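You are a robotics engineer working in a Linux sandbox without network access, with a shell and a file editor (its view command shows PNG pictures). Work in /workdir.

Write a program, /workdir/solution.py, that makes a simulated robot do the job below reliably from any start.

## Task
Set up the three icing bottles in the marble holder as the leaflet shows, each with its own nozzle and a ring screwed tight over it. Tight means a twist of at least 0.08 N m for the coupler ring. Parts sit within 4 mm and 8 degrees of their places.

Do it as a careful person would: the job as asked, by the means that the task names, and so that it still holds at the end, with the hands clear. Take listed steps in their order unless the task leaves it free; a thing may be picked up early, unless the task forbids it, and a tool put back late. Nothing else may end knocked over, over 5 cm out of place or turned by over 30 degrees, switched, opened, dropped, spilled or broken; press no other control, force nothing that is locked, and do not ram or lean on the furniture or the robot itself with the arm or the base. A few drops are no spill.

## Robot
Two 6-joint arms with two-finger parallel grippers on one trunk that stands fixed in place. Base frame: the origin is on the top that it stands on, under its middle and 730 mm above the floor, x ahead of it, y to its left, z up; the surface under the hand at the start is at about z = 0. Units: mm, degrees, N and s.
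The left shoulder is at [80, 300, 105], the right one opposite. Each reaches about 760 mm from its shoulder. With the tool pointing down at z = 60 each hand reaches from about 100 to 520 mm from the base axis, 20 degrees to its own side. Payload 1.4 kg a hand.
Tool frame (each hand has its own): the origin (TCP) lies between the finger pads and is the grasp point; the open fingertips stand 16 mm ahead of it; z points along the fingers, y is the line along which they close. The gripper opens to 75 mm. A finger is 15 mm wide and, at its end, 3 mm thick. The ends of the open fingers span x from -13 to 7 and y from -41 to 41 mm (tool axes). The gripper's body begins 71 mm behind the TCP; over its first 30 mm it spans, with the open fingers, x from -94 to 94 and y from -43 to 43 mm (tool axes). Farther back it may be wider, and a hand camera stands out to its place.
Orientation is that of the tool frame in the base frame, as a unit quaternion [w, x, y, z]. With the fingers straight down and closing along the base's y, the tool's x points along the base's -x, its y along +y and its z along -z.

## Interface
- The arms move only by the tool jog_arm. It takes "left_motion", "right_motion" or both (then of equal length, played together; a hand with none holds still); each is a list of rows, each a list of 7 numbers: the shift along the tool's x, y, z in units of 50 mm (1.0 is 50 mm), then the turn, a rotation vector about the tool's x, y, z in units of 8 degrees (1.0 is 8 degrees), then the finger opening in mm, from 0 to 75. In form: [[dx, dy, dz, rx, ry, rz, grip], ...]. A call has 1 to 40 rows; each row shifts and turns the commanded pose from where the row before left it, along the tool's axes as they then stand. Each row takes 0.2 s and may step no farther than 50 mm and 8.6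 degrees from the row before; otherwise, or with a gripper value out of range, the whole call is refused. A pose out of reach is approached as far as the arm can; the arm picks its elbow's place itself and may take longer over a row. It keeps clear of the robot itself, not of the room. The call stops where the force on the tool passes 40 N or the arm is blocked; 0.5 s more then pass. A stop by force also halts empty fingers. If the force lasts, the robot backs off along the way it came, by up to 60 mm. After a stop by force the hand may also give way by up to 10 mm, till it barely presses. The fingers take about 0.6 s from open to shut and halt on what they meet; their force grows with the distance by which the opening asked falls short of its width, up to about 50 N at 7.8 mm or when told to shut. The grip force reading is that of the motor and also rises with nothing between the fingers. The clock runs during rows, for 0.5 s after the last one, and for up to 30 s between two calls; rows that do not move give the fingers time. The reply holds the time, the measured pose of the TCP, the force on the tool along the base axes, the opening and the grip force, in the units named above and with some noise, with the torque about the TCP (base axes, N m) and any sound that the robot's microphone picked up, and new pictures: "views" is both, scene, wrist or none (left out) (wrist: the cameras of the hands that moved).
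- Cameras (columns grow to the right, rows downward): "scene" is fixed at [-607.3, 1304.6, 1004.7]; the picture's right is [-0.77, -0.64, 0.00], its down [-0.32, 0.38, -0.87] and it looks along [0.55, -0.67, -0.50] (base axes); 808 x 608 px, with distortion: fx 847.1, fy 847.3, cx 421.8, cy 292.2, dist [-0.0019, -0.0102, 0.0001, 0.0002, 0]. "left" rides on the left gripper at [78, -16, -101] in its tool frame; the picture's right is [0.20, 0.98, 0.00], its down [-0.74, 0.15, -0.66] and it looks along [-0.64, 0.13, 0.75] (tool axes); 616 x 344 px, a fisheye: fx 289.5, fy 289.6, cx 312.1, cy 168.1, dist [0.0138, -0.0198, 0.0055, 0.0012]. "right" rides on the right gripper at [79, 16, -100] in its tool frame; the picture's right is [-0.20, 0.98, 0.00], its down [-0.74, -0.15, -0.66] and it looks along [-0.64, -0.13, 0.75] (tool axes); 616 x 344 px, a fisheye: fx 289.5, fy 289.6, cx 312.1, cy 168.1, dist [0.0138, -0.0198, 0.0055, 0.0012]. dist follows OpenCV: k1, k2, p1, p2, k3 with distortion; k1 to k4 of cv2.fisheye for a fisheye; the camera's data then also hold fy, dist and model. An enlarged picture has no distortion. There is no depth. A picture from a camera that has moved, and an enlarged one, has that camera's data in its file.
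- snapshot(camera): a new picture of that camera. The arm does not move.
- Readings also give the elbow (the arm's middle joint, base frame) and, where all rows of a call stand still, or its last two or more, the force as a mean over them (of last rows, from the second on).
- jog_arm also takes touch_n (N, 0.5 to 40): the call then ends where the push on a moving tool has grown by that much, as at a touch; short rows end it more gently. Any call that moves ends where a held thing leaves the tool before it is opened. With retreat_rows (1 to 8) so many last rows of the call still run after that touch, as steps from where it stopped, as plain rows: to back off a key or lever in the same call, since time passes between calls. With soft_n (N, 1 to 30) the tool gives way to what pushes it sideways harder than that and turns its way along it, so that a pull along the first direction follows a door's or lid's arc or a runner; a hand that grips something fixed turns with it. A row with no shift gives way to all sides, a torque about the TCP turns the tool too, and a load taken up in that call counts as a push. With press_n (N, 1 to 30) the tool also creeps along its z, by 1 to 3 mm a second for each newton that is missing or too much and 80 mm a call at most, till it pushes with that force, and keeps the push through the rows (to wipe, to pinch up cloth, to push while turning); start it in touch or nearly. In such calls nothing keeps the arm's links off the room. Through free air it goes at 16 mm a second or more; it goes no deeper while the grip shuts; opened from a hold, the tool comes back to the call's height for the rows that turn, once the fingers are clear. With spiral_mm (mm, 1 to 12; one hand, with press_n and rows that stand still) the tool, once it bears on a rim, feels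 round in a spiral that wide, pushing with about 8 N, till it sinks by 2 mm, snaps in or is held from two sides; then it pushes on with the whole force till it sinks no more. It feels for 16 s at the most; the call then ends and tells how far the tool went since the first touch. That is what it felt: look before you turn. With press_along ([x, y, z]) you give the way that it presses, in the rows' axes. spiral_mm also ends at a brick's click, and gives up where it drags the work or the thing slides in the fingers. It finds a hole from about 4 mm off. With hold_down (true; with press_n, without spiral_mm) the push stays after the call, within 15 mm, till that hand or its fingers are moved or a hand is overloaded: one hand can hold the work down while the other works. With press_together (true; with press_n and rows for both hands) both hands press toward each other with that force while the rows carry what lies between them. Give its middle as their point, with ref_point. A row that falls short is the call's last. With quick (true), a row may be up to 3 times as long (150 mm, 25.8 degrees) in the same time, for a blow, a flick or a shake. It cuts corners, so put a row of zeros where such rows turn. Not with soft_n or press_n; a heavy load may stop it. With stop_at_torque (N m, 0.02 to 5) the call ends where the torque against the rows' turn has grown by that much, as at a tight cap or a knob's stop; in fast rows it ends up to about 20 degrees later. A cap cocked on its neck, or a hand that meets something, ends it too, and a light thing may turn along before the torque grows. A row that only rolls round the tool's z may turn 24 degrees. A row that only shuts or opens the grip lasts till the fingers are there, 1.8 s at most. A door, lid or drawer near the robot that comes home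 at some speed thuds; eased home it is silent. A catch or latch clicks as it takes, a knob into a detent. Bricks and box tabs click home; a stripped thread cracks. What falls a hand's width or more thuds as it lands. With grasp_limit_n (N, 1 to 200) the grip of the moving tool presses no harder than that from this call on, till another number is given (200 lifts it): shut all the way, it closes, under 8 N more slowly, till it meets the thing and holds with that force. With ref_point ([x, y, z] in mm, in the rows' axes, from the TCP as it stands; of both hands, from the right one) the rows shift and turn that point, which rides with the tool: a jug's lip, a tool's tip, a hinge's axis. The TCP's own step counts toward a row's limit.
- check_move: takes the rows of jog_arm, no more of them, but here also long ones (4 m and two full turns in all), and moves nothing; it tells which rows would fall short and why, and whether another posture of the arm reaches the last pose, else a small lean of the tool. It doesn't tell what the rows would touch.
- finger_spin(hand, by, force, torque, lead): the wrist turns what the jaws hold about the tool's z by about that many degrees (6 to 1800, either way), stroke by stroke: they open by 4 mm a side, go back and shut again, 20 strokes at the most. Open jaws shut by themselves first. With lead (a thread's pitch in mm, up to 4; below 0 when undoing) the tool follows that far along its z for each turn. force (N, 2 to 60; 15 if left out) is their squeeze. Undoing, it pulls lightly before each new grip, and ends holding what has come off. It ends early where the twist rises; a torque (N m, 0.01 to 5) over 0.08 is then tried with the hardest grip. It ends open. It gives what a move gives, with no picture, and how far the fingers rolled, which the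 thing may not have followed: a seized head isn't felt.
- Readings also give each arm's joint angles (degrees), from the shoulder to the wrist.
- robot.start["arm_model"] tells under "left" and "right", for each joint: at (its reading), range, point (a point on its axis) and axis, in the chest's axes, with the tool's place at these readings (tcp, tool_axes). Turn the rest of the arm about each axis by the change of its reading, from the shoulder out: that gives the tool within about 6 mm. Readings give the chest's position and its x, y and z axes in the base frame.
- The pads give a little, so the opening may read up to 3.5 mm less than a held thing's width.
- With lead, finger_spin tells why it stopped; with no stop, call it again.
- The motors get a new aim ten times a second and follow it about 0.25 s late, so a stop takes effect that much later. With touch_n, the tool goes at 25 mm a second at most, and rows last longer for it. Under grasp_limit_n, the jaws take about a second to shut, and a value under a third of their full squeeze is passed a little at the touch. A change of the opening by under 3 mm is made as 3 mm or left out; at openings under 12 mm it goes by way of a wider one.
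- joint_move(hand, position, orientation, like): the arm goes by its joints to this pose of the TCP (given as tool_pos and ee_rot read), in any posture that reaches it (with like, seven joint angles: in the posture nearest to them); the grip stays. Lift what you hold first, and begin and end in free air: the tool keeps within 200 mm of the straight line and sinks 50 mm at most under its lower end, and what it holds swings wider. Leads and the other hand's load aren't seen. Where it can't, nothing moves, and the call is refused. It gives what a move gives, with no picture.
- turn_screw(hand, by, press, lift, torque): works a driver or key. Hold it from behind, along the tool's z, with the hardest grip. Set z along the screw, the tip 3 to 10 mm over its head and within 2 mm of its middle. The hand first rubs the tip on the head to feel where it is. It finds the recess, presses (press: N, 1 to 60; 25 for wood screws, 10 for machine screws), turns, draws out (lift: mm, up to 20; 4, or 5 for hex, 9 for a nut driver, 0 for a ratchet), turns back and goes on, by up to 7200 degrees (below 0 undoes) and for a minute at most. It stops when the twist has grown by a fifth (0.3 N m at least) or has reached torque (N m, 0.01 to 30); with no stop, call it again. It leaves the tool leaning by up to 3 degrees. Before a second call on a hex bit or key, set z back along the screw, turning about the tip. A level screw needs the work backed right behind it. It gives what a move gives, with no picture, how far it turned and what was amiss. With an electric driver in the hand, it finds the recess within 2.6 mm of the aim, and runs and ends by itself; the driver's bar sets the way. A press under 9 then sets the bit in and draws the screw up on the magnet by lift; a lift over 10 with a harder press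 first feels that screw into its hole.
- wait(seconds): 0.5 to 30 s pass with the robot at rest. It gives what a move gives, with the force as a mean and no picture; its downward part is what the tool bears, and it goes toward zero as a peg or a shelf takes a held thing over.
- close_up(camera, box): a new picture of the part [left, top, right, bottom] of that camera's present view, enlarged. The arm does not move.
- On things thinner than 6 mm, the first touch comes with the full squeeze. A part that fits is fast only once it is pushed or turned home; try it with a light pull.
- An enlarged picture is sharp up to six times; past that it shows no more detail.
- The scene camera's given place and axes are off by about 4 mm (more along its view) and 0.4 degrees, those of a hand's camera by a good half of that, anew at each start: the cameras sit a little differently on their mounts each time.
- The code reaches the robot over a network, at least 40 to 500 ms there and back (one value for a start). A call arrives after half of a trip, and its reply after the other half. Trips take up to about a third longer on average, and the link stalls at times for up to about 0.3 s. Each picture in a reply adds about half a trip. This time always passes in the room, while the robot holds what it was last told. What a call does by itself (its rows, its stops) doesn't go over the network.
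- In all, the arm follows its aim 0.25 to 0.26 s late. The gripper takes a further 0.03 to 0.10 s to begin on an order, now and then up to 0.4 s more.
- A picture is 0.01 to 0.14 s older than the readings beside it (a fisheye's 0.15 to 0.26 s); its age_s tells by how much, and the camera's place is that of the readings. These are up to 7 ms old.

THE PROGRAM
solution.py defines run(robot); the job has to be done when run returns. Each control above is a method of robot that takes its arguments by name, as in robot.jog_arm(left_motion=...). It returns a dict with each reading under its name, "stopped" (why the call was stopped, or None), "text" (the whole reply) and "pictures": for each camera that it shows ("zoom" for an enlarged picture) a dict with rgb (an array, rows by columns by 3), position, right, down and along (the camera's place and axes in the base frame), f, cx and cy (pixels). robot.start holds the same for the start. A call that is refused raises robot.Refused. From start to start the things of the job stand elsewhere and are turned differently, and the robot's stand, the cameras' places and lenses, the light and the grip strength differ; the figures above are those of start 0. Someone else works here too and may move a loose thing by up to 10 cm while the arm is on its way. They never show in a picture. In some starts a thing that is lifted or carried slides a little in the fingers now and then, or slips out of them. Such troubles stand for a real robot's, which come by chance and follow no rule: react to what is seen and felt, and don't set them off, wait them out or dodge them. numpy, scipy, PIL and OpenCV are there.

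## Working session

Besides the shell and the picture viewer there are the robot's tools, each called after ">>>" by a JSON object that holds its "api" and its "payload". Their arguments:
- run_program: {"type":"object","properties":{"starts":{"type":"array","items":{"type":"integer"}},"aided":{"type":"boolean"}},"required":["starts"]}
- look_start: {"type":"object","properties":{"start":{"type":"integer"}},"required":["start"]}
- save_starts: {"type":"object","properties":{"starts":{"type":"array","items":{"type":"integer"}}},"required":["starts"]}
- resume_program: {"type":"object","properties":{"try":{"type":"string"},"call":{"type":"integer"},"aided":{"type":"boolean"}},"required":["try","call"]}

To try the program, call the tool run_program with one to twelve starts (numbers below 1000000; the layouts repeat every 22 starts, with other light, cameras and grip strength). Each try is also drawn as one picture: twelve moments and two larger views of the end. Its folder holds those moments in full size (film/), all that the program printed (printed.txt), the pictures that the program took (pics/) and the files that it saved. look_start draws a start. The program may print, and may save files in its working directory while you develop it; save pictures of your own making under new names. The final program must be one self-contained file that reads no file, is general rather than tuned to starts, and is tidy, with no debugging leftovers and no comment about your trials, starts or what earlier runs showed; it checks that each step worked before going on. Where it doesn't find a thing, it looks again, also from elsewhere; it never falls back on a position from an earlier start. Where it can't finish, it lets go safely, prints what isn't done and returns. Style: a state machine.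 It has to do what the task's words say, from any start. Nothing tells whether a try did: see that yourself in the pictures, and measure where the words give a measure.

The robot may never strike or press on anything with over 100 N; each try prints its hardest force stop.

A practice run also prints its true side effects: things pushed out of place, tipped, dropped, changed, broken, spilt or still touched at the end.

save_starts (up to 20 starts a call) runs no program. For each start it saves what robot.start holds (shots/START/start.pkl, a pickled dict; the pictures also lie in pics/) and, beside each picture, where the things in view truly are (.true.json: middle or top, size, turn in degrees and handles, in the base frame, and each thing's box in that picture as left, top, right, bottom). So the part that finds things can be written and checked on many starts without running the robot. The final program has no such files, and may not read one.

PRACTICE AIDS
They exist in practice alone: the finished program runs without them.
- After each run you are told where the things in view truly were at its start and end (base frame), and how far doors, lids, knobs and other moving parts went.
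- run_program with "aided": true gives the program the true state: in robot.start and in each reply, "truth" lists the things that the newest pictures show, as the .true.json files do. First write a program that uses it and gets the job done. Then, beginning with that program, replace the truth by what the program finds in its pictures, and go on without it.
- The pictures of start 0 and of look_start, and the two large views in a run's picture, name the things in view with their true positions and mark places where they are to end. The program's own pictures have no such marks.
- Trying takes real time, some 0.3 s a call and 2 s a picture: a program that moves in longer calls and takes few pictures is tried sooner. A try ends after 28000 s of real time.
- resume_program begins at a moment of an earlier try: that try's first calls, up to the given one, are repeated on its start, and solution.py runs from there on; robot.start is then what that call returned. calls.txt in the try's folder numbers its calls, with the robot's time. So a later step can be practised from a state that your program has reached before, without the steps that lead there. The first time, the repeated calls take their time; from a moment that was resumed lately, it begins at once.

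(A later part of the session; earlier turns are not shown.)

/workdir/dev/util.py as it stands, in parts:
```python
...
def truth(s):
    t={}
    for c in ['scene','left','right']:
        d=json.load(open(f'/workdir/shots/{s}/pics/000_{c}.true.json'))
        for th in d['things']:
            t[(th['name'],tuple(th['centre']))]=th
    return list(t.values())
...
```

```bash
cd /workdir; ls; wc -l src/*.py dev/*.py; cat src/p1_base.py src/p2_shapes.py
```

```text
dev
out
pics
runs
shots
solution.py
src
start0
   88 src/p1_base.py
  208 src/p2_shapes.py
  267 src/p3_vision.py
   19 dev/c1.py
   33 dev/c2.py
   45 dev/c3.py
   18 dev/c4.py
   19 dev/c5.py
   35 dev/e1.py
   39 dev/e2.py
   21 dev/k0.py
   52 dev/kin.py
   18 dev/load.py
   18 dev/t1.py
   64 dev/util.py
   80 dev/vis0.py
 1024 total
"""Sets up three icing bottles in the marble holder, each with its nozzle and a tight ring.

The job is a state machine (class Job).  It rests on four layers:
  shapes    the parts and the gripper as convex solids, for seeing and for keeping clear
  vision    finds things by colour and measures them by fitting their outlines
  planning  inverse kinematics, clearance, paths, grasps and screwing strokes
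  arms      motion with friction compensation, calibrated against the holder
Lengths are in mm and angles in radians, unless a name says degrees.  A pose is a 4 x 4
matrix in the base frame; a part's origin is the middle of its underside.
"""
import heapq
import itertools
from dataclasses import dataclass, field

import cv2
import numpy as np
from numpy.linalg import inv, norm
from scipy.optimize import least_squares
from scipy.spatial import ConvexHull
from scipy.spatial.transform import Rotation

# What the leaflet shows: each bottle stands by the dot of its colour and has its own nozzle.
NOZZLE_FOR = {"pink": "silver", "yellow": "black", "green": "gold"}
POCKET_X = {"pink": -90.0, "yellow": 0.0, "green": 90.0}
POCKET_Y, POCKET_FLOOR, HOLDER_TOP = 4.0, 8.0, 38.0

DEG = np.pi / 180
UP = np.array([0.0, 0.0, 1.0])


# ------------------------------------------------------------------------------ geometry

def turn(axis, angle):
    """Rotation matrices about the x, y or z axis (0, 1, 2)."""
    angle = np.asarray(angle, float)
    i, j = (axis + 1) % 3, (axis + 2) % 3
    rot = np.zeros(angle.shape + (3, 3))
    rot[..., axis, axis] = 1
    rot[..., i, i] = rot[..., j, j] = np.cos(angle)
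    rot[..., j, i], rot[..., i, j] = np.sin(angle), -np.sin(angle)
    return rot


def frame(place=(0, 0, 0), rot=np.eye(3)):
    place = np.asarray(place, float)
    pose = np.zeros(np.broadcast_shapes(place.shape[:-1], rot.shape[:-2]) + (4, 4))
    pose[..., :3, :3], pose[..., :3, 3], pose[..., 3, 3] = rot, place, 1
    return pose


def turned(axis, angle):
    return frame(rot=turn(axis, angle))


def apply(pose, points):
    return np.asarray(points, float) @ pose[:3, :3].T + pose[:3, 3]


def nudged(pose, step):
    """The pose shifted by step[:3] and turned about its origin by step[3:]."""
    return frame(pose[:3, 3] + step[:3], Rotation.from_rotvec(step[3:]).as_matrix() @ pose[:3, :3])


def offset(pose, other):
    """The step that takes the other pose to this one."""
    spin = Rotation.from_matrix(pose[:3, :3] @ other[:3, :3].T).as_rotvec()
    return np.r_[pose[:3, 3] - other[:3, 3], spin]


def unit(vectors):
    vectors = np.asarray(vectors, float)
    return vectors / (norm(vectors, axis=-1, keepdims=True) + 1e-12)


def heading(pose):
    return np.arctan2(pose[1, 0] - pose[0, 1], pose[0, 0] + pose[1, 1])


def lean(pose):
    return np.arccos(np.clip(pose[2, 2], -1, 1))


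def doubt(mm, degrees, axes=np.eye(3)):
    """Covariance of a pose, from its spread along and about the given axes."""
    root = np.kron(np.eye(2), axes) * np.r_[np.ones(3) * mm, np.ones(3) * degrees * DEG]
    return root @ root.T


# -------------------------------------------------------------------------------- shapes

# How each paint stands out from its surroundings, as a direction in log RGB.
CONTRAST = {name: unit(way) for name, way in {
    "pink": (1, -.7, -.3), "yellow": (.6, .3, -1), "green": (-.4, 1, -.7), "gold": (.4, .1, -1),
    "black": (-1, -1, -1), "white": (1, .6, .3), "marble": (1, .1, -.7), "silver": (0, 0, 0),
}.items()}


def circle(radius, z, middle=(0, 0), count=24):
    angle = np.arange(count) * 2 * np.pi / count
    return np.c_[middle[0] + radius * np.cos(angle), middle[1] + radius * np.sin(angle),
                 np.full(count, float(z))]


def lathe(*profile):
    return np.vstack([circle(radius, z) for radius, z in profile])


def rounded_square(half, radius, z):
    arc = circle(radius, z, (half - radius, half - radius), 16)[:5]
    return np.vstack([arc @ turn(2, k * np.pi / 2).T for k in range(4)])


def corners(xs, ys, zs):
    return np.array(list(itertools.product(xs, ys, zs)), float)


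def edge_samples(start, end, outward, face, other_face, paint, spacing):
    """Points along an edge, each with its direction, outward side, two faces and contrast.

    The edge shows where just one of its faces is turned to the eye; a printed line has a
    zero vector for its second face."""
    count = max(1, round(norm(end - start) / spacing))
    return [(start + (end - start) * (k + .5) / count, unit(end - start), outward, face,
             other_face, CONTRAST[paint]) for k in range(count)]


def printed_circle(radius, z, paint, middle=(0, 0), face=UP):
    loop = circle(radius, z, middle)
    return [sample for a, b in zip(loop, np.roll(loop, -1, axis=0)) for sample in
            edge_samples(a, b, np.cross(b - a, UP), face, np.zeros(3), paint, 3)]


class Solid:
    """A convex body of one paint."""

    def __init__(self, points, paint):
        self.hull, self.paint = ConvexHull(points), paint
        self.points = self.hull.points[self.hull.vertices]
        self.planes = np.unique(self.hull.equations.round(5), axis=0)

    def edges(self, spacing):
        normals, samples = self.hull.equations[:, :3], []
        for face, (simplex, others) in enumerate(zip(self.hull.simplices, self.hull.neighbors)):
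            for k, other in enumerate(others):
                a, b = normals[face], normals[other]
                if other > face and a @ b < .99999:
                    start, end = self.hull.points[np.delete(simplex, k)]
                    samples += edge_samples(start, end, a + b, a, b, self.paint, spacing)
        return samples

    def hides(self, eye, points, margin):
        """Which points lie in or behind the solid, grown by the margin, as seen from the eye."""
        at_eye = self.planes[:, :3] @ eye + self.planes[:, 3] - margin
        rate = (points - eye) @ self.planes[:, :3].T + 1e-9
        crossing = -at_eye / rate
        enters = np.where(rate < 0, crossing, 0).max(axis=1, initial=0)
        leaves = np.where(rate > 0, crossing, 1).min(axis=1, initial=1)
        return enters < leaves


@dataclass
class Block:
    """A box with rounded upright edges, for clearance; its pose is its middle."""
    pose: np.ndarray
    half: np.ndarray
    rounding: float = 0.0

    @staticmethod
    def upright(half_x, half_y, low, high, rounding=0.0, at=(0, 0)):
        return Block(frame((*at, (low + high) / 2)),
                     np.array([half_x, half_y, (high - low) / 2]), rounding)

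    @staticmethod
    def post(radius, low, high, at=(0, 0)):
        return Block.upright(radius, radius, low, high, radius, at)

    def moved(self, pose):
        return Block(pose @ self.pose, self.half, self.rounding)

    def distance(self, points):
        beyond = np.abs((points - self.pose[:3, 3]) @ self.pose[:3, :3]) - self.half
        flat = beyond[..., :2] + self.rounding
        side = norm(np.maximum(flat, 0), axis=-1) + np.minimum(flat.max(-1), 0) - self.rounding
        outside = np.hypot(np.maximum(side, 0), np.maximum(beyond[..., 2], 0))
        return outside + np.minimum(np.maximum(side, beyond[..., 2]), 0)


class Shape:
    """A rigid thing: its solids and edges to see it by, and blocks to keep clear of."""

    def __init__(self, solids, lines=(), spacing=2.0, blocks=(), spots=()):
        self.solids, self.blocks, self.spots = solids, blocks, spots
        groups = [solid.edges(spacing) for solid in solids]
        for owner, samples in lines:
            groups[owner] += samples
        self.edges = np.array([sample for group in groups for sample in group])
        self.owner = np.repeat(np.arange(len(groups)), [len(group) for group in groups])
        self.points = np.vstack([solid.points for solid in solids])
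        self.middle = (self.points.min(0) + self.points.max(0)) / 2
        self.radius = norm(self.points - self.middle, axis=1).max()

    def outline(self, eye):
        """The edge samples that show from the eye, which is given in the shape's frame."""
        sight = unit(eye - self.edges[:, 0])
        facing = np.einsum("nfk,nk->nf", self.edges[:, 3:5], sight) > 0
        shown = np.flatnonzero(facing[:, 0] != facing[:, 1])
        for index, solid in enumerate(self.solids):
            hidden = solid.hides(eye, self.edges[shown, 0], 0.2) & (self.owner[shown] != index)
            shown = shown[~hidden]
        return self.edges[shown]

    def hides(self, pose, eye, points, margin):
        hidden = np.zeros(len(points), bool)
        aside = norm(np.cross(apply(pose, self.middle) - eye, unit(points - eye)), axis=1)
        near = aside < self.radius + margin
        if near.any():
            back = inv(pose)
            for solid in self.solids:
                hidden[near] |= solid.hides(apply(back, eye), apply(back, points[near]), margin)
        return hidden


def bottle_shape():
    band = rounded_square(21, 6, 66)
    fill_line = []
    for a, b in zip(band - .5 * UP, np.roll(band, -1, axis=0) - .5 * UP):
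        fill_line += edge_samples(a, b, UP, unit(np.cross(b - a, UP)), np.zeros(3), "silver", 3)
    return {paint: Shape(
        [Solid(np.vstack([rounded_square(19.5, 5, 0), rounded_square(21, 6, 2), band]), paint),
         Solid(np.vstack([band, rounded_square(21, 6, 83), circle(12.5, 88)]), "white"),
         Solid(lathe((12.5, 88), (13.3, 93), (13.3, 102)), "white"),
         Solid(lathe((10, 102), (9.5, 108), (7.2, 112)), "white")],
        [(0, fill_line), (3, printed_circle(6, 112, paint))], 3,
        [Block.upright(21, 21, 0, 86, 6), Block.post(13.5, 86, 102), Block.post(10, 102, 112)])
        for paint in NOZZLE_FOR}


def nozzle_shape(paint):
    return Shape([Solid(lathe((12.1, 1.2), (12.1, 12), (5.8, 42)), paint),
                  Solid(lathe((13.3, 0), (13.3, 1.2)), paint)],
                 blocks=[Block.post(13, 0, 16), Block.post(11, 16, 29), Block.post(8, 29, 42)])


def ring_shape():
    return Shape([Solid(lathe((18.5, 0), (18.5, 16), (16.5, 18)), "white")],
                 [(0, printed_circle(12.5, 18, "black")),
                  (0, printed_circle(14.5, 0, "black", face=-UP))],
                 blocks=[Block.post(18.5, 0, 18)])


def holder_shape():
    lines, spots = [], []
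    for paint, x in POCKET_X.items():
        spots.append((paint, np.array([x, -34, HOLDER_TOP])))
        lines += printed_circle(8.05, HOLDER_TOP, paint, (x, -34))
        for k in range(4):
            side = frame((x, POCKET_Y, HOLDER_TOP), turn(2, k * np.pi / 2))
            out, chamfer = side[:3, 0], unit(UP - side[:3, 0])
            rim = apply(side, corners([24.75], [-17, 17], [0]))
            throat = apply(side, corners([21.75], [-17, 17], [-3]))
            lines += edge_samples(*rim, out, UP, chamfer, "black", 5)
            lines += edge_samples(*throat, out, chamfer, np.zeros(3), "black", 5)
    return Shape([Solid(corners((-140, 140), (-46, 46), (0, HOLDER_TOP)), "marble")],
                 [(0, lines)], 5, [Block.upright(140, 46, 0, HOLDER_TOP)], spots)


def leaflet_shape():
    """The board on its stand; the printed bottles are its spots.  All behind it is kept out of."""
    board = frame((0, -96.5, 2), turn(0, 60 * DEG))
    spots = [(paint, apply(board, (x, y, 0))) for paint, x, y in (
        ("pink", -33, 193), ("yellow", 0, 186), ("green", 33, 178),
        ("pink", -33, 59), ("yellow", 0, 52), ("green", 33, 45))]
    return Shape([Solid(apply(board, corners((-210, 210), (0, 303), (-2, 0))), "white"),
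                  Solid(corners((-210, 210), (-94, 96.5), (0, 2)), "marble")], (), 10,
                 [Block(board @ frame((0, 150, -60)), np.array([214, 158, 64])),
                  Block.upright(900, 100, 0, 900, at=(0, 230))], spots)


def finger_shape(side):
    """One finger in the tool frame, with its pad at y = 0."""
    tip = [(5, 0, 16), (5, 2.5, 16), (-6, 0, 16), (-6, 2.5, 16)]
    waist = [(7, 1, -16), (7, 7, -16), (-38, 1, -16), (-38, 7, -16)]
    root = [(7, 4, -70), (7, 22, -70), (7, 23, -55), (-94, 4, -70), (-94, 22, -70),
            (-94, 4, -55), (-94, 23, -55)]
    return Shape([Solid(np.array(points) * (1, side, 1), "black")
                  for points in (tip + waist, waist + root)])


BOTTLES = bottle_shape()
NOZZLES = {paint: nozzle_shape(paint) for paint in NOZZLE_FOR.values()}
RING, HOLDER, LEAFLET = ring_shape(), holder_shape(), leaflet_shape()
FINGERS = {side: finger_shape(side) for side in (1, -1)}
PALM = Shape([Solid(np.vstack([corners((-94, 7), (-45, 45), (-95, -70)),
                               corners((-94, -50), (-45, 45), [-47])]), "black")], spacing=50)
```

```bash
cd /workdir; cat src/p3_vision.py; cat dev/load.py dev/util.py dev/kin.py
```

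```text
# -------------------------------------------------------------------------------- vision

MAP_CELL = 3.0
MAP_XY = np.stack(np.meshgrid(np.arange(-200, 930, MAP_CELL), np.arange(-870, 870, MAP_CELL),
                              indexing="ij"), -1)


def sample(image, pixels):
    """Bilinear lookup; pixels outside the picture give zero."""
    grid = pixels.astype(np.float32).reshape(len(pixels), -1, 2)
    return cv2.remap(image, grid, None, cv2.INTER_LINEAR).reshape(pixels.shape[:-1] + image.shape[2:])


def blur(image, sigma):
    return cv2.GaussianBlur(image.astype(np.float32), (0, 0), sigma)


def reported_pose(picture):
    axes = np.c_[picture["right"], picture["down"], picture["along"]]
    return frame(picture["position"], Rotation.from_matrix(axes).as_matrix())


class View:
    """A picture, the pose it was taken from, and the robot's own parts that may be in it."""

    def __init__(self, camera, picture, pose, shapes=(), balls=np.zeros((0, 4)), scale=1.0):
        self.camera, self.pose, self.eye = camera, pose, pose[:3, 3]
        self.correction = pose @ inv(reported_pose(picture))
        self.shapes, self.balls = list(shapes), balls
        self.focal = np.array([picture["f"], picture.get("fy", picture["f"])]) * scale
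        self.centre = (np.array([picture["cx"], picture["cy"]]) + .5) * scale - .5
        self.fisheye = picture.get("model") == "fisheye"
        self.distortion = picture.get("dist", np.zeros(4))
        self.rgb = blur(cv2.resize(np.asarray(picture["rgb"]), None, fx=scale, fy=scale,
                                   interpolation=cv2.INTER_AREA), 0.7)
        self.size = np.array(self.rgb.shape[1::-1])
        self.log = np.log(self.rgb + 20)
        self.slopes, self.masks = {}, {}

    def project(self, points):
        local = (points - self.eye) @ self.pose[:3, :3]
        radius, k = np.hypot(local[..., 0], local[..., 1]) + 1e-9, self.distortion
        if self.fisheye:
            t = np.minimum(np.arctan2(radius, local[..., 2]), 1.5)
            t = t * (1 + t**2 * (k[0] + t**2 * (k[1] + t**2 * (k[2] + t**2 * k[3]))))
        else:
            t = np.minimum(radius / np.maximum(local[..., 2], 1e-6), 4)
            square = np.minimum(t**2, 1)
            t = t * (1 + square * (k[0] + square * k[1]))
        return self.centre + self.focal * local[..., :2] * (t / radius)[..., None]

    def pixel_size(self, point):
        return norm(point - self.eye) / self.focal[0]

    def within(self, pixels, border=4):
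        inside = ((pixels >= border) & (pixels < self.size - border)).all(-1)
        return inside & (not self.fisheye or norm(pixels - self.centre, axis=-1) < .5 * self.size[0])

    def sees(self, points, others):
        """Which points are in the picture and hidden by neither the robot nor the other things."""
        clear = self.within(self.project(points))
        for shape, pose in self.shapes + others:
            clear &= ~shape.hides(pose, self.eye, points, 1.0)
        rays, to_balls = unit(points - self.eye), self.balls[:, :3] - self.eye
        along = np.clip(rays @ to_balls.T, 0, norm(points - self.eye, axis=1)[:, None])
        gap = norm(rays[:, None] * along[..., None] - to_balls, axis=-1)
        return clear & (gap > self.balls[:, 3]).all(1)

    def edge_strength(self, pixels, normals, contrast, sigma):
        """How well the picture shows an edge of the given direction and contrast at the pixels."""
        if sigma not in self.slopes:
            smooth = blur(self.log, sigma) if sigma else self.log
            self.slopes[sigma] = [cv2.Sobel(smooth, cv2.CV_32F, *way) * (1 + sigma / 2) / 8
                                  for way in ((1, 0), (0, 1))]
        right, down = (sample(slope, pixels) for slope in self.slopes[sigma])
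        nx, ny = normals.astype(np.float32).T[..., None, None]
        across, along = right * nx + down * ny, down * nx - right * ny
        expected = -np.einsum("nsc,nc->ns", across, contrast.astype(np.float32))
        total, sideways = (np.einsum("nsc,nsc->ns", v, v) for v in (across, along))
        unexpected = np.where(contrast.any(1), .25, .8)[:, None] * np.sqrt(total)
        return np.maximum(expected, unexpected) * (total / (total + 2 * sideways + 1e-9))**2

    def mask(self, paint):
        """Where the picture shows a paint, or the table.  Hues are taken against the table's."""
        if not self.masks:
            red, green, blue = np.moveaxis(np.log(self.rgb + 8), -1, 0)
            warm, leafy, light = red - blue, green - (red + blue) / 2, (red + green + blue) / 3
            bluish = (warm < -.15) & (light > 3.9) & (np.abs(leafy) < .18)
            if bluish.mean() > .02:
                warm, leafy, light = (c - np.median(c[bluish]) for c in (warm, leafy, light))
            else:
                warm, light = warm + .4, light - np.median(light)
            plain = cv2.medianBlur(self.rgb.astype(np.uint8), 21).astype(np.float32)
            grey = (warm > .2) & (warm < .8) & (np.abs(leafy + .04) < .13)
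            self.masks = {
                "table": (np.abs(warm) < .2) & (np.abs(leafy) < .07) & (light > -.7),
                "pink": (leafy < -.19) & (warm > .4),
                "yellow": (warm > .9) & (leafy > .05) & (red > green - .1),
                "green": (leafy > .16) & (green > red + .12),
                "black": light < -.8,
                "white": grey & (light > -.25),
                "marble": grey,
                "silver": (warm < .75) & (np.abs(leafy) < .15) & (light > -.9) & (light < .6)
                & ~(grey & (light > .2)),
                "detail": np.clip(norm(self.log - np.log(plain + 20), axis=-1) * 4 - .2, 0, 1)}
            self.masks["gold"] = self.masks["yellow"]
        return self.masks[paint].astype(np.float32)

    def plan(self, image, z):
        """The image laid out on the table's map, as if all it shows were at this height."""
        points = np.dstack([MAP_XY, np.full(MAP_XY.shape[:2], float(z))])
        pixels = self.project(points)
        return sample(image, pixels) * (self.within(pixels) & (unit(self.eye - points)[..., 2] > .2))

    def uncovered(self, others):
        """An image that is 0 on the robot and on the other things, and 1 elsewhere."""
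        image = np.ones(self.rgb.shape[:2], np.float32)
        ball = unit(corners(*[(-1, -.4, .4, 1)] * 3))
        bodies = [row[:3] + row[3] * ball for row in self.balls if norm(row[:3] - self.eye) > row[3]]
        bodies += [apply(pose, solid.points + 4 * unit(solid.points - solid.points.mean(0)))
                   for shape, pose in self.shapes + others for solid in shape.solids]
        for points in bodies:
            if (unit(points - self.eye) @ self.pose[:3, 2]).mean() > .25:
                cv2.fillConvexPoly(image, cv2.convexHull(self.project(points).astype(np.int32)), 0)
        return image


@dataclass
class Sighting:
    pose: np.ndarray
    match: float = 0.0      # share of the outline in view that lies on edges of the picture
    shown: float = 0.0      # share of the outline that is in view
    information: np.ndarray = None


class Outline:
    """A shape's visible outline at a pose, in a view."""

    def __init__(self, view, shape, pose, others, most=400):
        edges = shape.outline(apply(inv(pose), view.eye))
        clear = view.sees(apply(pose, edges[:, 0]), others)
        edges = edges[clear][::clear.sum() // most + 1]
        self.shown, self.count, self.contrast = clear.mean(), len(edges), edges[:, 5]
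        points = apply(pose, edges[:, 0])
        self.pixels = view.project(points)
        shift = np.stack([view.project(points + .01 * axis) - self.pixels for axis in np.eye(3)], -1) * 100
        along, outward = (np.einsum("npk,nk->np", shift, edges[:, k] @ pose[:3, :3].T) for k in (1, 2))
        self.weight = np.minimum(norm(along, axis=1) * view.pixel_size(pose[:3, 3]), 1)
        self.normals = unit(along[:, ::-1] * (1, -1))
        self.normals *= np.where((self.normals * outward).sum(1) < 0, -1, 1)[:, None]
        # How each pixel moves with a small step of the pose.
        self.motion = np.concatenate([shift, np.cross((points - pose[:3, 3])[:, None], shift)], -1)

    def across(self, distances):
        return self.pixels[:, None] + self.normals[:, None] * distances[..., None]

    def match(self, strength):
        return self.weight @ np.tanh(strength / .02) / self.weight.sum()


def rough_poses(view, shape, guess, spread, others, keep):
    """Slides the outline over the picture, for a number of poses drawn around the guess."""
    outline = Outline(view, shape, guess, others, 90)
    if outline.count < 8:
        return []
    slide = outline.motion.mean(0)
    scatter = slide @ spread @ slide.T + np.eye(2)
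    gain = spread @ slide.T @ inv(scatter)
    reach = min(2.5 * np.sqrt(np.linalg.eigvalsh(scatter)[-1]), 120)
    step = max(2, int(np.ceil(reach / 18)))
    ticks = np.arange(-(reach // step), reach // step + 1) * step
    shifts = np.stack(np.meshgrid(ticks, ticks), -1).reshape(-1, 2)
    unlikely = ((shifts @ inv(scatter)) * shifts).sum(1)
    shifts, unlikely = shifts[unlikely < 8], unlikely[unlikely < 8]
    draws = np.random.default_rng(0).multivariate_normal(np.zeros(6), spread, 40)
    draws = np.vstack([np.zeros(6), draws - draws @ slide.T @ gain.T])
    change = np.einsum("np,npk,dk->dn", outline.normals, outline.motion, draws)
    tried, found = [], []
    for draw, moved in zip(draws, change):
        if any(np.std(moved - other) < .55 * step for other in tried):
            continue
        tried.append(moved)
        variant = Outline(view, shape, nudged(guess, draw), others, 90)
        if variant.count >= 8:
            strength = view.edge_strength(variant.pixels[:, None] + shifts, variant.normals,
                                          variant.contrast, .6 * step)
            score = variant.match(strength / 2) - .008 * unlikely
            found.append((score.max(), nudged(guess, draw + gain @ shifts[score.argmax()])))
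    return [pose for _, pose in sorted(found, key=lambda item: -item[0])[:keep]]


def refine(view, shape, pose, guess, spread, others):
    """Pulls the outline onto the picture's edges, with the guess as a prior."""
    prior, window = inv(spread), np.arange(-2.5, 2.6, .5)
    for reach in (5, 4, 3, 2, 2, 1.5, 1.5):
        outline = Outline(view, shape, pose, others)
        if outline.count < 8:
            return Sighting(guess)
        steps = np.arange(-2 * reach, 2 * reach + .1, .5)
        strength = view.edge_strength(outline.across(steps), outline.normals, outline.contrast, 0)
        best = (strength * np.exp(-.5 * (steps / reach)**2)).argmax(1)
        miss = steps[best]
        for _ in range(2):
            colours = sample(view.rgb, outline.across(miss[:, None] + window))
            jump = (colours[:, 8] - colours[:, 2])[:, None]
            slope = np.maximum((np.diff(colours, axis=1) * jump).sum(-1), 0)**2 + 1e-9
            miss = miss + slope @ (window[1:] - .25) / slope.sum(1)
        weight = outline.weight * np.tanh(strength[np.arange(len(best)), best] / .02)**2
        weight = 2 * weight / (1 + (miss / (.35 * reach))**2)
        rows = np.einsum("np,npk->nk", outline.normals, outline.motion)
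        information = rows.T @ (rows * weight[:, None])
        pull = rows.T @ (weight * miss) - prior @ offset(pose, guess)
        pose = nudged(pose, np.linalg.solve(information + prior, pull))
    on_edge = strength[np.arange(len(best)), best] * (np.abs(miss) < 1.3)
    return Sighting(pose, outline.match(on_edge), outline.shown, information)


def measure(view, shape, guess, spread, others=(), keep=3):
    """The pose near the guess at which the shape's outline fits the view best."""
    others = list(others)
    fits = [refine(view, shape, pose, guess, spread, others)
            for pose in rough_poses(view, shape, guess, spread, others, keep)]
    return max(fits, key=lambda fit: fit.match, default=Sighting(guess))


def paint_share(view, shape, pose, others):
    """How much of the shape's main solid shows its paint, just inside its outline."""
    solid = shape.solids[0]
    points = apply(pose, shape.edges[shape.owner == 0, 0][::3])
    facing = (shape.edges[shape.owner == 0, 3][::3] @ pose[:3, :3].T * unit(view.eye - points)).sum(1)
    points = points[(facing > .15) & view.sees(points, others)]
    return sample(view.mask(solid.paint), view.project(points)).mean() if len(points) else 0.0


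def peaks(plan, size, floor, most):
    """Places on the map where a patch of about this size stands out, the strongest first."""
    sigma = size / MAP_CELL / 3
    relief = blur(plan, sigma) - blur(plan, 2.5 * sigma)
    window = np.ones((2 * int(2 * sigma) + 1,) * 2, np.uint8)
    top = (relief == cv2.dilate(relief, window)) & (relief > floor)
    return MAP_XY[top][np.argsort(-relief[top])[:most]]


def spot_poses(view, shape, slack):
    """Poses on the table at which the shape's coloured spots fall on such spots of the view."""
    model = np.array([complex(*point[:2]) for _, point in shape.spots])
    seen = [peaks(view.plan(view.mask(paint), point[2]), 18, .08, 14) @ (1, 1j)
            for paint, point in shape.spots]
    found = {}
    for i, j in itertools.combinations(range(len(model)), 2):
        for a, b in itertools.product(seen[i], seen[j]):
            spin = (b - a) / (model[j] - model[i])
            if abs(abs(spin) - 1) * abs(model[j] - model[i]) > slack:
                continue
            expected = a + spin * (model - model[i])
            nearest = np.array([min(places, key=lambda p: abs(p - at), default=np.inf)
                                for places, at in zip(seen, expected)])
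            hit = np.abs(nearest - expected) < slack
            ours, theirs = model[hit], nearest[hit]
            angle = np.angle(np.vdot(ours - ours.mean(), theirs - theirs.mean()))
            origins = theirs - ours * np.exp(1j * angle)
            if 2 * hit.sum() >= len(model):
                pose = frame((origins.mean().real, origins.mean().imag, 0), turn(2, angle))
                found[tuple(theirs)] = (origins.std() / slack - hit.sum(), pose)
    return [pose for _, pose in sorted(found.values(), key=lambda item: item[0])[:4]]


import glob
for _f in sorted(glob.glob('/workdir/src/p*.py')):
    exec(compile(open(_f).read(),_f,'exec'))
from util import truth,start,montage,rectify,fixcam
import pickle,sys,time
np.set_printoptions(precision=2,suppress=True,linewidth=200)
def shape_of(n):
    w=n.split()[0]
    return {'marble':HOLDER,'leaflet':LEAFLET,'coupler':RING,**BOTTLES,**NOZZLES}[w]
def tpose(t): return frame(t['centre'][:2]+[t['foot_top_z'][0]],turn(2,t['yaw']*DEG))
def draw(view,items,k=1,crop=None):
    im=cv2.resize(view.rgb.clip(0,255).astype(np.uint8),None,fx=k,fy=k,interpolation=cv2.INTER_CUBIC)
    for sh,pose,others,col in items:
        o=Outline(view,sh,pose,list(others))
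        for p in o.pixels: cv2.circle(im,tuple(((p+.5)*k-.5).round().astype(int).tolist()),0 if k<2 else 1,col,-1)
    if crop is not None:
        c=(view.project(apply(items[0][1],items[0][0].middle))*k);im=cv2.getRectSubPix(im,(crop,crop),(float(round(c[0]))+.5,float(round(c[1]))+.5))
    return im
import json,pickle,numpy as np
def truth(s):
    t={}
    for c in ['scene','left','right']:
        d=json.load(open(f'/workdir/shots/{s}/pics/000_{c}.true.json'))
        for th in d['things']:
            t[(th['name'],tuple(th['centre']))]=th
    return list(t.values())
def start(s):
    return pickle.load(open(f'/workdir/shots/{s}/start.pkl','rb'))
import cv2
from PIL import Image
def montage(ims,cols,path,size=None):
    if size: ims=[cv2.resize(x,size,interpolation=cv2.INTER_AREA) for x in ims]
    h,w=ims[0].shape[:2];rows=(len(ims)+cols-1)//cols
    M=np.zeros((rows*h,cols*w,3),np.uint8)
    for i,x in enumerate(ims): M[i//cols*h:i//cols*h+h,i%cols*w:i%cols*w+w]=x
    Image.fromarray(M).save('/workdir/out/'+path)
def proj(p,X):
    d=np.asarray(X,float)-p['position'];x=d@p['right'];y=d@p['down'];z=d@p['along']
    fy=p.get('fy',p['f']);k=p.get('dist')
    if p.get('model')=='fisheye':
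        r=np.hypot(x,y)+1e-9;t=np.arctan2(r,z);t2=t*t;s=t*(1+t2*(k[0]+t2*(k[1]+t2*(k[2]+t2*k[3]))))/r;x=x*s;y=y*s
    else:
        x=x/z;y=y/z
        if k is not None:
            r2=x*x+y*y;s=1+r2*(k[0]+r2*k[1]);x,y=x*s+2*k[2]*x*y+k[3]*(r2+2*x*x),y*s+k[2]*(r2+2*y*y)+2*k[3]*x*y
    return np.stack([p['cx']+p['f']*x,p['cy']+fy*y],-1)
def rectify(p,o,u,v,xr,yr,s,grid=None):
    xs=np.arange(xr[0],xr[1],1/s);ys=np.arange(yr[1],yr[0],-1/s)
    X=np.array(o)+xs[None,:,None]*np.array(u)+ys[:,None,None]*np.array(v)
    uv=proj(p,X).astype(np.float32)
    im=cv2.remap(p['rgb'],uv[...,0],uv[...,1],cv2.INTER_LINEAR)
    if grid:
        ov=im.copy()
        for x in range(int(np.ceil(xr[0]/grid)*grid),int(xr[1]),grid):
            c=int((x-xr[0])*s);cv2.line(ov,(c,0),(c,9999),(255,0,0),1)
        for y in range(int(np.ceil(yr[0]/grid)*grid),int(yr[1]),grid):
            c=int((yr[1]-y)*s);cv2.line(ov,(0,c),(9999,c),(255,0,0),1)
        im=cv2.addWeighted(im,.7,ov,.3,0)
        for x in range(int(np.ceil(xr[0]/grid)*grid),int(xr[1]),grid): cv2.putText(im,str(x),(int((x-xr[0])*s)+1,10),0,.35,(255,255,0),1)
        for y in range(int(np.ceil(yr[0]/grid)*grid),int(yr[1]),grid): cv2.putText(im,str(y),(0,int((yr[1]-y)*s)-1),0,.35,(255,255,0),1)
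    return im
def fixcam(s,p):
    # true scene camera pose from the boxes
    from scipy.optimize import least_squares
    from scipy.spatial.transform import Rotation as Rot
    T=json.load(open(f'/workdir/shots/{s}/pics/000_scene.true.json'))['things'];p0=start(s)['pictures']['scene']
    def mk(p,x):
        R=Rot.from_rotvec(x[3:]).as_matrix();q=dict(p);q['position']=p['position']+x[:3]
        for k in('right','down','along'): q[k]=R@p[k]
        return q
    def f(x):
        q=mk(p0,x);out=[]
        for t in T:
            if 'box' not in t or ('ring' not in t['name'] and 'holder' not in t['name']): continue
            a=np.radians(t['yaw'])
            if 'ring' in t['name']:
                an=np.linspace(0,6.28,30);L=np.array([[18*np.cos(b),18*np.sin(b),z] for b in an for z in(-9,8)])
            else: L=np.array([[i,j,k] for i in(-.5,.5) for j in(-.5,.5) for k in(-.5,.5)])*t['size']
            uv=proj(q,L@Rot.from_rotvec([0,0,a]).as_matrix().T+t['centre'])
            out+=list(np.r_[uv.min(0),uv.max(0)]-t['box'])
        return np.r_[out,x[:3]/5,x[3:]/.007]
    r=least_squares(f,np.zeros(6),loss='soft_l1');return mk(p,r.x),r
import numpy as np
from scipy.spatial.transform import Rotation as Rot
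SIDE={'left':1.0,'right':-1.0}
UPPER,FORE_X,FORE_Z,WRIST,HAND,CRANK=264.0,245.0,60.0,74.0,166.3,44.0
FORE=np.hypot(FORE_X,FORE_Z); FORE_A=np.arctan2(FORE_Z,FORE_X)
TOOL0=np.array([[0,0,1.],[0,1,0],[-1,0,0]])
def rot(axis,a):
    a=np.asarray(a,float); c,s=np.cos(a),np.sin(a)
    R=np.zeros(a.shape+(3,3)); i,j=(axis+1)%3,(axis+2)%3
    R[...,axis,axis]=1;R[...,i,i]=c;R[...,j,j]=c;R[...,j,i]=s;R[...,i,j]=-s
    return R
def from_reading(h,q):
    s=SIDE[h]
    return np.radians([-s*q[0],q[1],q[3]-90,q[4],s*(q[5]-90),-s*q[6]])
AX=(2,1,1,1,2,0)
LINK=np.array([[20,0,105.],[0,0,UPPER],[FORE_X,0,FORE_Z],[WRIST,0,0],[0,0,0],[HAND,0,-CRANK]])
def chain(h,q):
    q=np.asarray(q,float)
    p=np.zeros(q.shape[:-1]+(3,))+[60,300*SIDE[h],0];R=np.eye(3);Ps=[];Rs=[]
    for j in range(6):
        R=R@rot(AX[j],q[...,j]);Ps.append(p);Rs.append(R);p=p+R@LINK[j]
    Ps.append(p);Rs.append(R@TOOL0)
    return Ps,Rs
def fk(h,q):
    P,R=chain(h,q);return P[-1],R[-1]
def ik(h,p,R):
    p=np.asarray(p,float)
    W=p-HAND*R[...,2]-CRANK*R[...,0]-[60,300*SIDE[h],105]
    yaw=np.arctan2(W[...,1],W[...,0])
    M=rot(2,-yaw)@R@TOOL0.T
    wy=np.arcsin(np.clip(M[...,1,0],-1,1));pitch=np.arctan2(-M[...,2,0],M[...,0,0])
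    pitch=np.where(pitch<-np.pi/2,pitch+2*np.pi,pitch)
    roll=np.arctan2(-M[...,1,2],M[...,1,1])
    r=np.hypot(W[...,0],W[...,1])-20-WRIST*np.cos(pitch);z=W[...,2]+WRIST*np.sin(pitch)
    d=np.hypot(r,z)
    with np.errstate(invalid='ignore'):
        bend=np.arccos((d*d-UPPER**2-FORE**2)/(2*UPPER*FORE))
    sh=np.arctan2(r,z)-np.arctan2(FORE*np.sin(bend),UPPER+FORE*np.cos(bend))
    el=bend+FORE_A-np.pi/2
    return np.stack([yaw,sh,el,pitch-sh-el,wy,roll],-1)
def toolR(az,tilt):
    return rot(2,np.radians(az))@rot(1,np.radians(90-np.asarray(tilt,float)))@TOOL0
def quatR(q): return Rot.from_quat([q[1],q[2],q[3],q[0]]).as_matrix()
def rows_between(p0,R0,p1,R1,g):
    return list(R0.T@(p1-p0)/50)+list(np.degrees(Rot.from_matrix(R0.T@R1).as_rotvec())/8)+[g]
def joint_rows(h,q0,q1,g,step=30,ang=6):
    n=1
    while True:
        P,R=fk(h,np.linspace(q0,q1,n+1))
        rows=np.array([rows_between(P[i],R[i],P[i+1],R[i+1],g) for i in range(n)])
        if np.linalg.norm(rows[:,:3],axis=1).max()*50<=step and np.linalg.norm(rows[:,3:6],axis=1).max()*8<=ang: return rows.tolist()
        n+=1
```

```bash
cd /workdir/dev; cat e2.py c4.py c5.py; python -c "
from util import *
for s in (9,34):
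    print(s)
    for t in truth(s): print(t['name'],t['centre'],t['yaw'])
"
```

```text
import pickle,os
def run(robot):
    r=robot.start; T=r['truth']; sc=r['pictures']['scene']
    D={'truth':T,'zoom':{},'poses':[],'scene':sc}
    def zoom(c,rad):
        d=np.array(c)-sc['position'];z=d@sc['along']
        u=sc['cx']+sc['f']*(d@sc['right'])/z; v=sc['cy']+sc['f']*(d@sc['down'])/z; s=rad*sc['f']/z
        try: return robot.close_up(camera='scene',box=[int(max(0,u-s*1.33)),int(max(0,v-s)),int(min(807,u+s*1.33)),int(min(607,v+s))])['pictures']['zoom']
        except Exception as e: return None
    Q={h:from_reading(h,r[h+'_joint angles']) for h in SIDE}
    def go(h,q1,g=75,**k):
        rows=joint_rows(h,Q[h],q1,g)+[[0]*6+[g]]*2;Q[h]=q1
        while len(rows)>40: robot.jog_arm(**{h+'_motion':rows[:30]});rows=rows[30:]
        return robot.jog_arm(**{h+'_motion':rows},**k)
    park={h:np.radians([SIDE[h]*30,-20,0,70,0,0]) for h in SIDE}
    for h in SIDE: go(h,np.radians([0,-5,0,75,0,0]));go(h,park[h])
    D['scene2']=robot.snapshot(camera='scene')['pictures']['scene']
    hd=T[0];c=np.array(hd['centre']);a=np.radians(hd['yaw']);u=np.array([np.cos(a),np.sin(a),0])
    for i,t in enumerate(T): D['zoom'][i]=zoom(t['centre'],max(t['size'])*(0.45 if i==0 else 0.7)+8)
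    for k in(-1,0,1): D['zoom']['p%d'%k]=zoom(c+k*88*u+[0,0,10],55)
    rng=np.random.default_rng(1)
    for h,N in (('left',30),('right',14)):
        n=0
        while n<N:
            q=np.radians(rng.uniform([-80,-30,-50,-30,-70,-110],[80,70,40,85,70,110]))
            P,R=chain(h,q);p,Rt=P[-1],R[-1]
            cam=p+Rt@[78,-16*SIDE[h],-101];al=Rt@[-.64,.13*SIDE[h],.75]
            d=c-cam;dn=np.linalg.norm(d)
            if not(200<dn<430) or d@al/dn<np.cos(np.radians(22)) or (Rt.T@d)[0]/dn<-0.6: continue
            PP,RR=chain(h,np.linspace(Q[h],q,20))
            pts=np.concatenate([PP[-1],PP[-1]+RR[-1]@[94,0,-101],PP[4]-[0,0,40],PP[3]-[0,0,40]])
            if pts[:,2].min()<150 or pts[:,0].max()>560 or np.hypot(pts[:,0],pts[:,1]).min()<180: continue
            g=75 if n%3 else (30 if n%2 else 0)
            r=go(h,q,g,views='wrist')
            e={'h':h,'q':q,'r':r}
            if n%2==0: e['z']=zoom(p-Rt[:,2]*90,150)
            D['poses'].append(e);n+=1
        go(h,park[h])
    pickle.dump(D,open('data.pkl','wb'))
from util import *; from kin import *
print({s:np.round(start(s)['right_tool_pos']).tolist() for s in range(22) if abs(start(s)['right_tool_pos'][0]-396)>10 or start(s)['right_tool_pos'][2]>135})
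ims=[];ov=[]
for s in range(40):
    t=[t for t in truth(s) if t['name']=='leaflet']
    if not t: continue
    t=t[0];p=fixcam(s,start(s)['pictures']['scene'])[0];R=rot(2,np.radians(t['yaw']));c=np.r_[t['centre'][:2],0]
    lo=np.array([0,-96.5,2]);hi=np.array([0,89,265.]);up=(hi-lo)/np.linalg.norm(hi-lo)
    ims.append(rectify(p,c+R@lo,R[:,0],R@up,(-80,215),(0,300),.55))
    if s in(0,3,6,17,21,22):
        im=p['rgb'].copy()
        def line(P):
            uv=proj(p,P);cv2.polylines(im,[uv.round().astype(np.int32)],False,(255,0,0),1)
        line(np.array([lo+[210,0,0],hi+[210,0,0],hi-[210,0,0],lo-[210,0,0],lo+[210,0,0],[210,96.5,0],[-210,96.5,0],lo-[210,0,0]])@R.T+c)
        line([[0,0,0],[0,0,70],[-200,0,500],[-200,0,750]])
        for y in(300,-300): line([[24,y-100,0],[96,y-100,0],[96,y+100,0],[24,y+100,0],[24,y-100,0]])
        ov.append(im)
montage(ims,10,'a.png');montage(ov,3,'b.png',(540,406))
from util import *; from kin import *; from vis0 import *
from scipy.optimize import least_squares
obs={0:[(724,130),(738,42),(706,60)],6:[(740,205),(765,108),(724,118)],22:[(129,317),(97,247),(137,242)]}
P={s:start(s)['pictures']['scene'] for s in obs}
for k in range(3):
    r=least_squares(lambda x:np.concatenate([proj(P[s],x)-obs[s][k] for s in obs]),[-100,0,500]);print(r.x.round(),r.fun.round())
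acc=0;n=0
for s in range(40):
    d=start(s)['pictures']['left'];acc=acc+d['rgb'].astype(float);n+=1
print({(start(s)['pictures'][h]['cx'],start(s)['pictures'][h]['cy']) for s in range(40) for h in SIDE})
M=frame([78.3,-16.2,-101.0],Rotation.from_matrix([[.2024,-.7384,-.6432],[.9793,.1525,.1331],[0,-.6568,.7541]]).as_matrix())
v=View(d,M);im=(255*(acc/n/255)**.6).astype(np.uint8);np.save('../out/meanleft.npy',acc/n)
k=3;im=cv2.resize(im,None,fx=k,fy=k,interpolation=cv2.INTER_CUBIC)
V=np.array([(7,0,16),(7,3,16),(-6,0,16),(-6,3,16),(7,5,-71),(7,26,-71),(7,26,-55),(-94,26,-55),(-94,26,-71),(-94,5,-71),(-94,5,-55),(-40,20,-18),(7,0,0),(-20,0,0)],float)
for sg in(1,-1):
    for i,p in enumerate(v.project((V+[0,37.5,0])*[1,sg,1])):
        c=tuple(((p+.5)*k).astype(int));cv2.circle(im,c,2,(255,0,0),-1);cv2.putText(im,str(i),c,0,.5,(255,255,0))
for p in v.project(np.array([(x,y,z) for x in(7,-94) for y in(-43,43) for z in(-71,-92)],float)): cv2.circle(im,tuple(((p+.5)*k).astype(int)),3,(0,255,0),-1)
Image.fromarray(im[270:,270:1560]).save('../out/a.png')
9
marble bottle holder [269.0, 141.0, 19.0] 152.0
pink icing bottle [307.0, 590.0, 56.0] 104.0
silver star nozzle [387.0, -167.0, 21.0] 76.0
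yellow icing bottle [358.0, 333.0, 56.0] 105.0
black round nozzle [467.0, 90.0, 21.0] -10.0
green icing bottle [440.0, 415.0, 56.0] -85.0
gold fluted nozzle [495.0, -14.0, 21.0] -90.0
coupler ring [275.0, -53.0, 9.0] -171.0
coupler ring [381.0, -36.0, 9.0] 30.0
coupler ring [498.0, 174.0, 9.0] -13.0
leaflet [725.0, 236.0, 133.0] -101.0
34
marble bottle holder [335.0, 163.0, 19.0] 7.0
pink icing bottle [400.0, 421.0, 56.0] 1.0
silver star nozzle [463.0, 58.0, 21.0] 42.0
yellow icing bottle [126.0, 501.0, 56.0] 43.0
black round nozzle [413.0, -119.0, 21.0] -17.0
green icing bottle [440.0, 323.0, 56.0] -149.0
gold fluted nozzle [465.0, -106.0, 21.0] -167.0
coupler ring [468.0, -189.0, 9.0] 87.0
coupler ring [384.0, 42.0, 9.0] -112.0
coupler ring [155.0, -111.0, 9.0] 24.0
leaflet [660.0, 210.0, 133.0] -89.0
```

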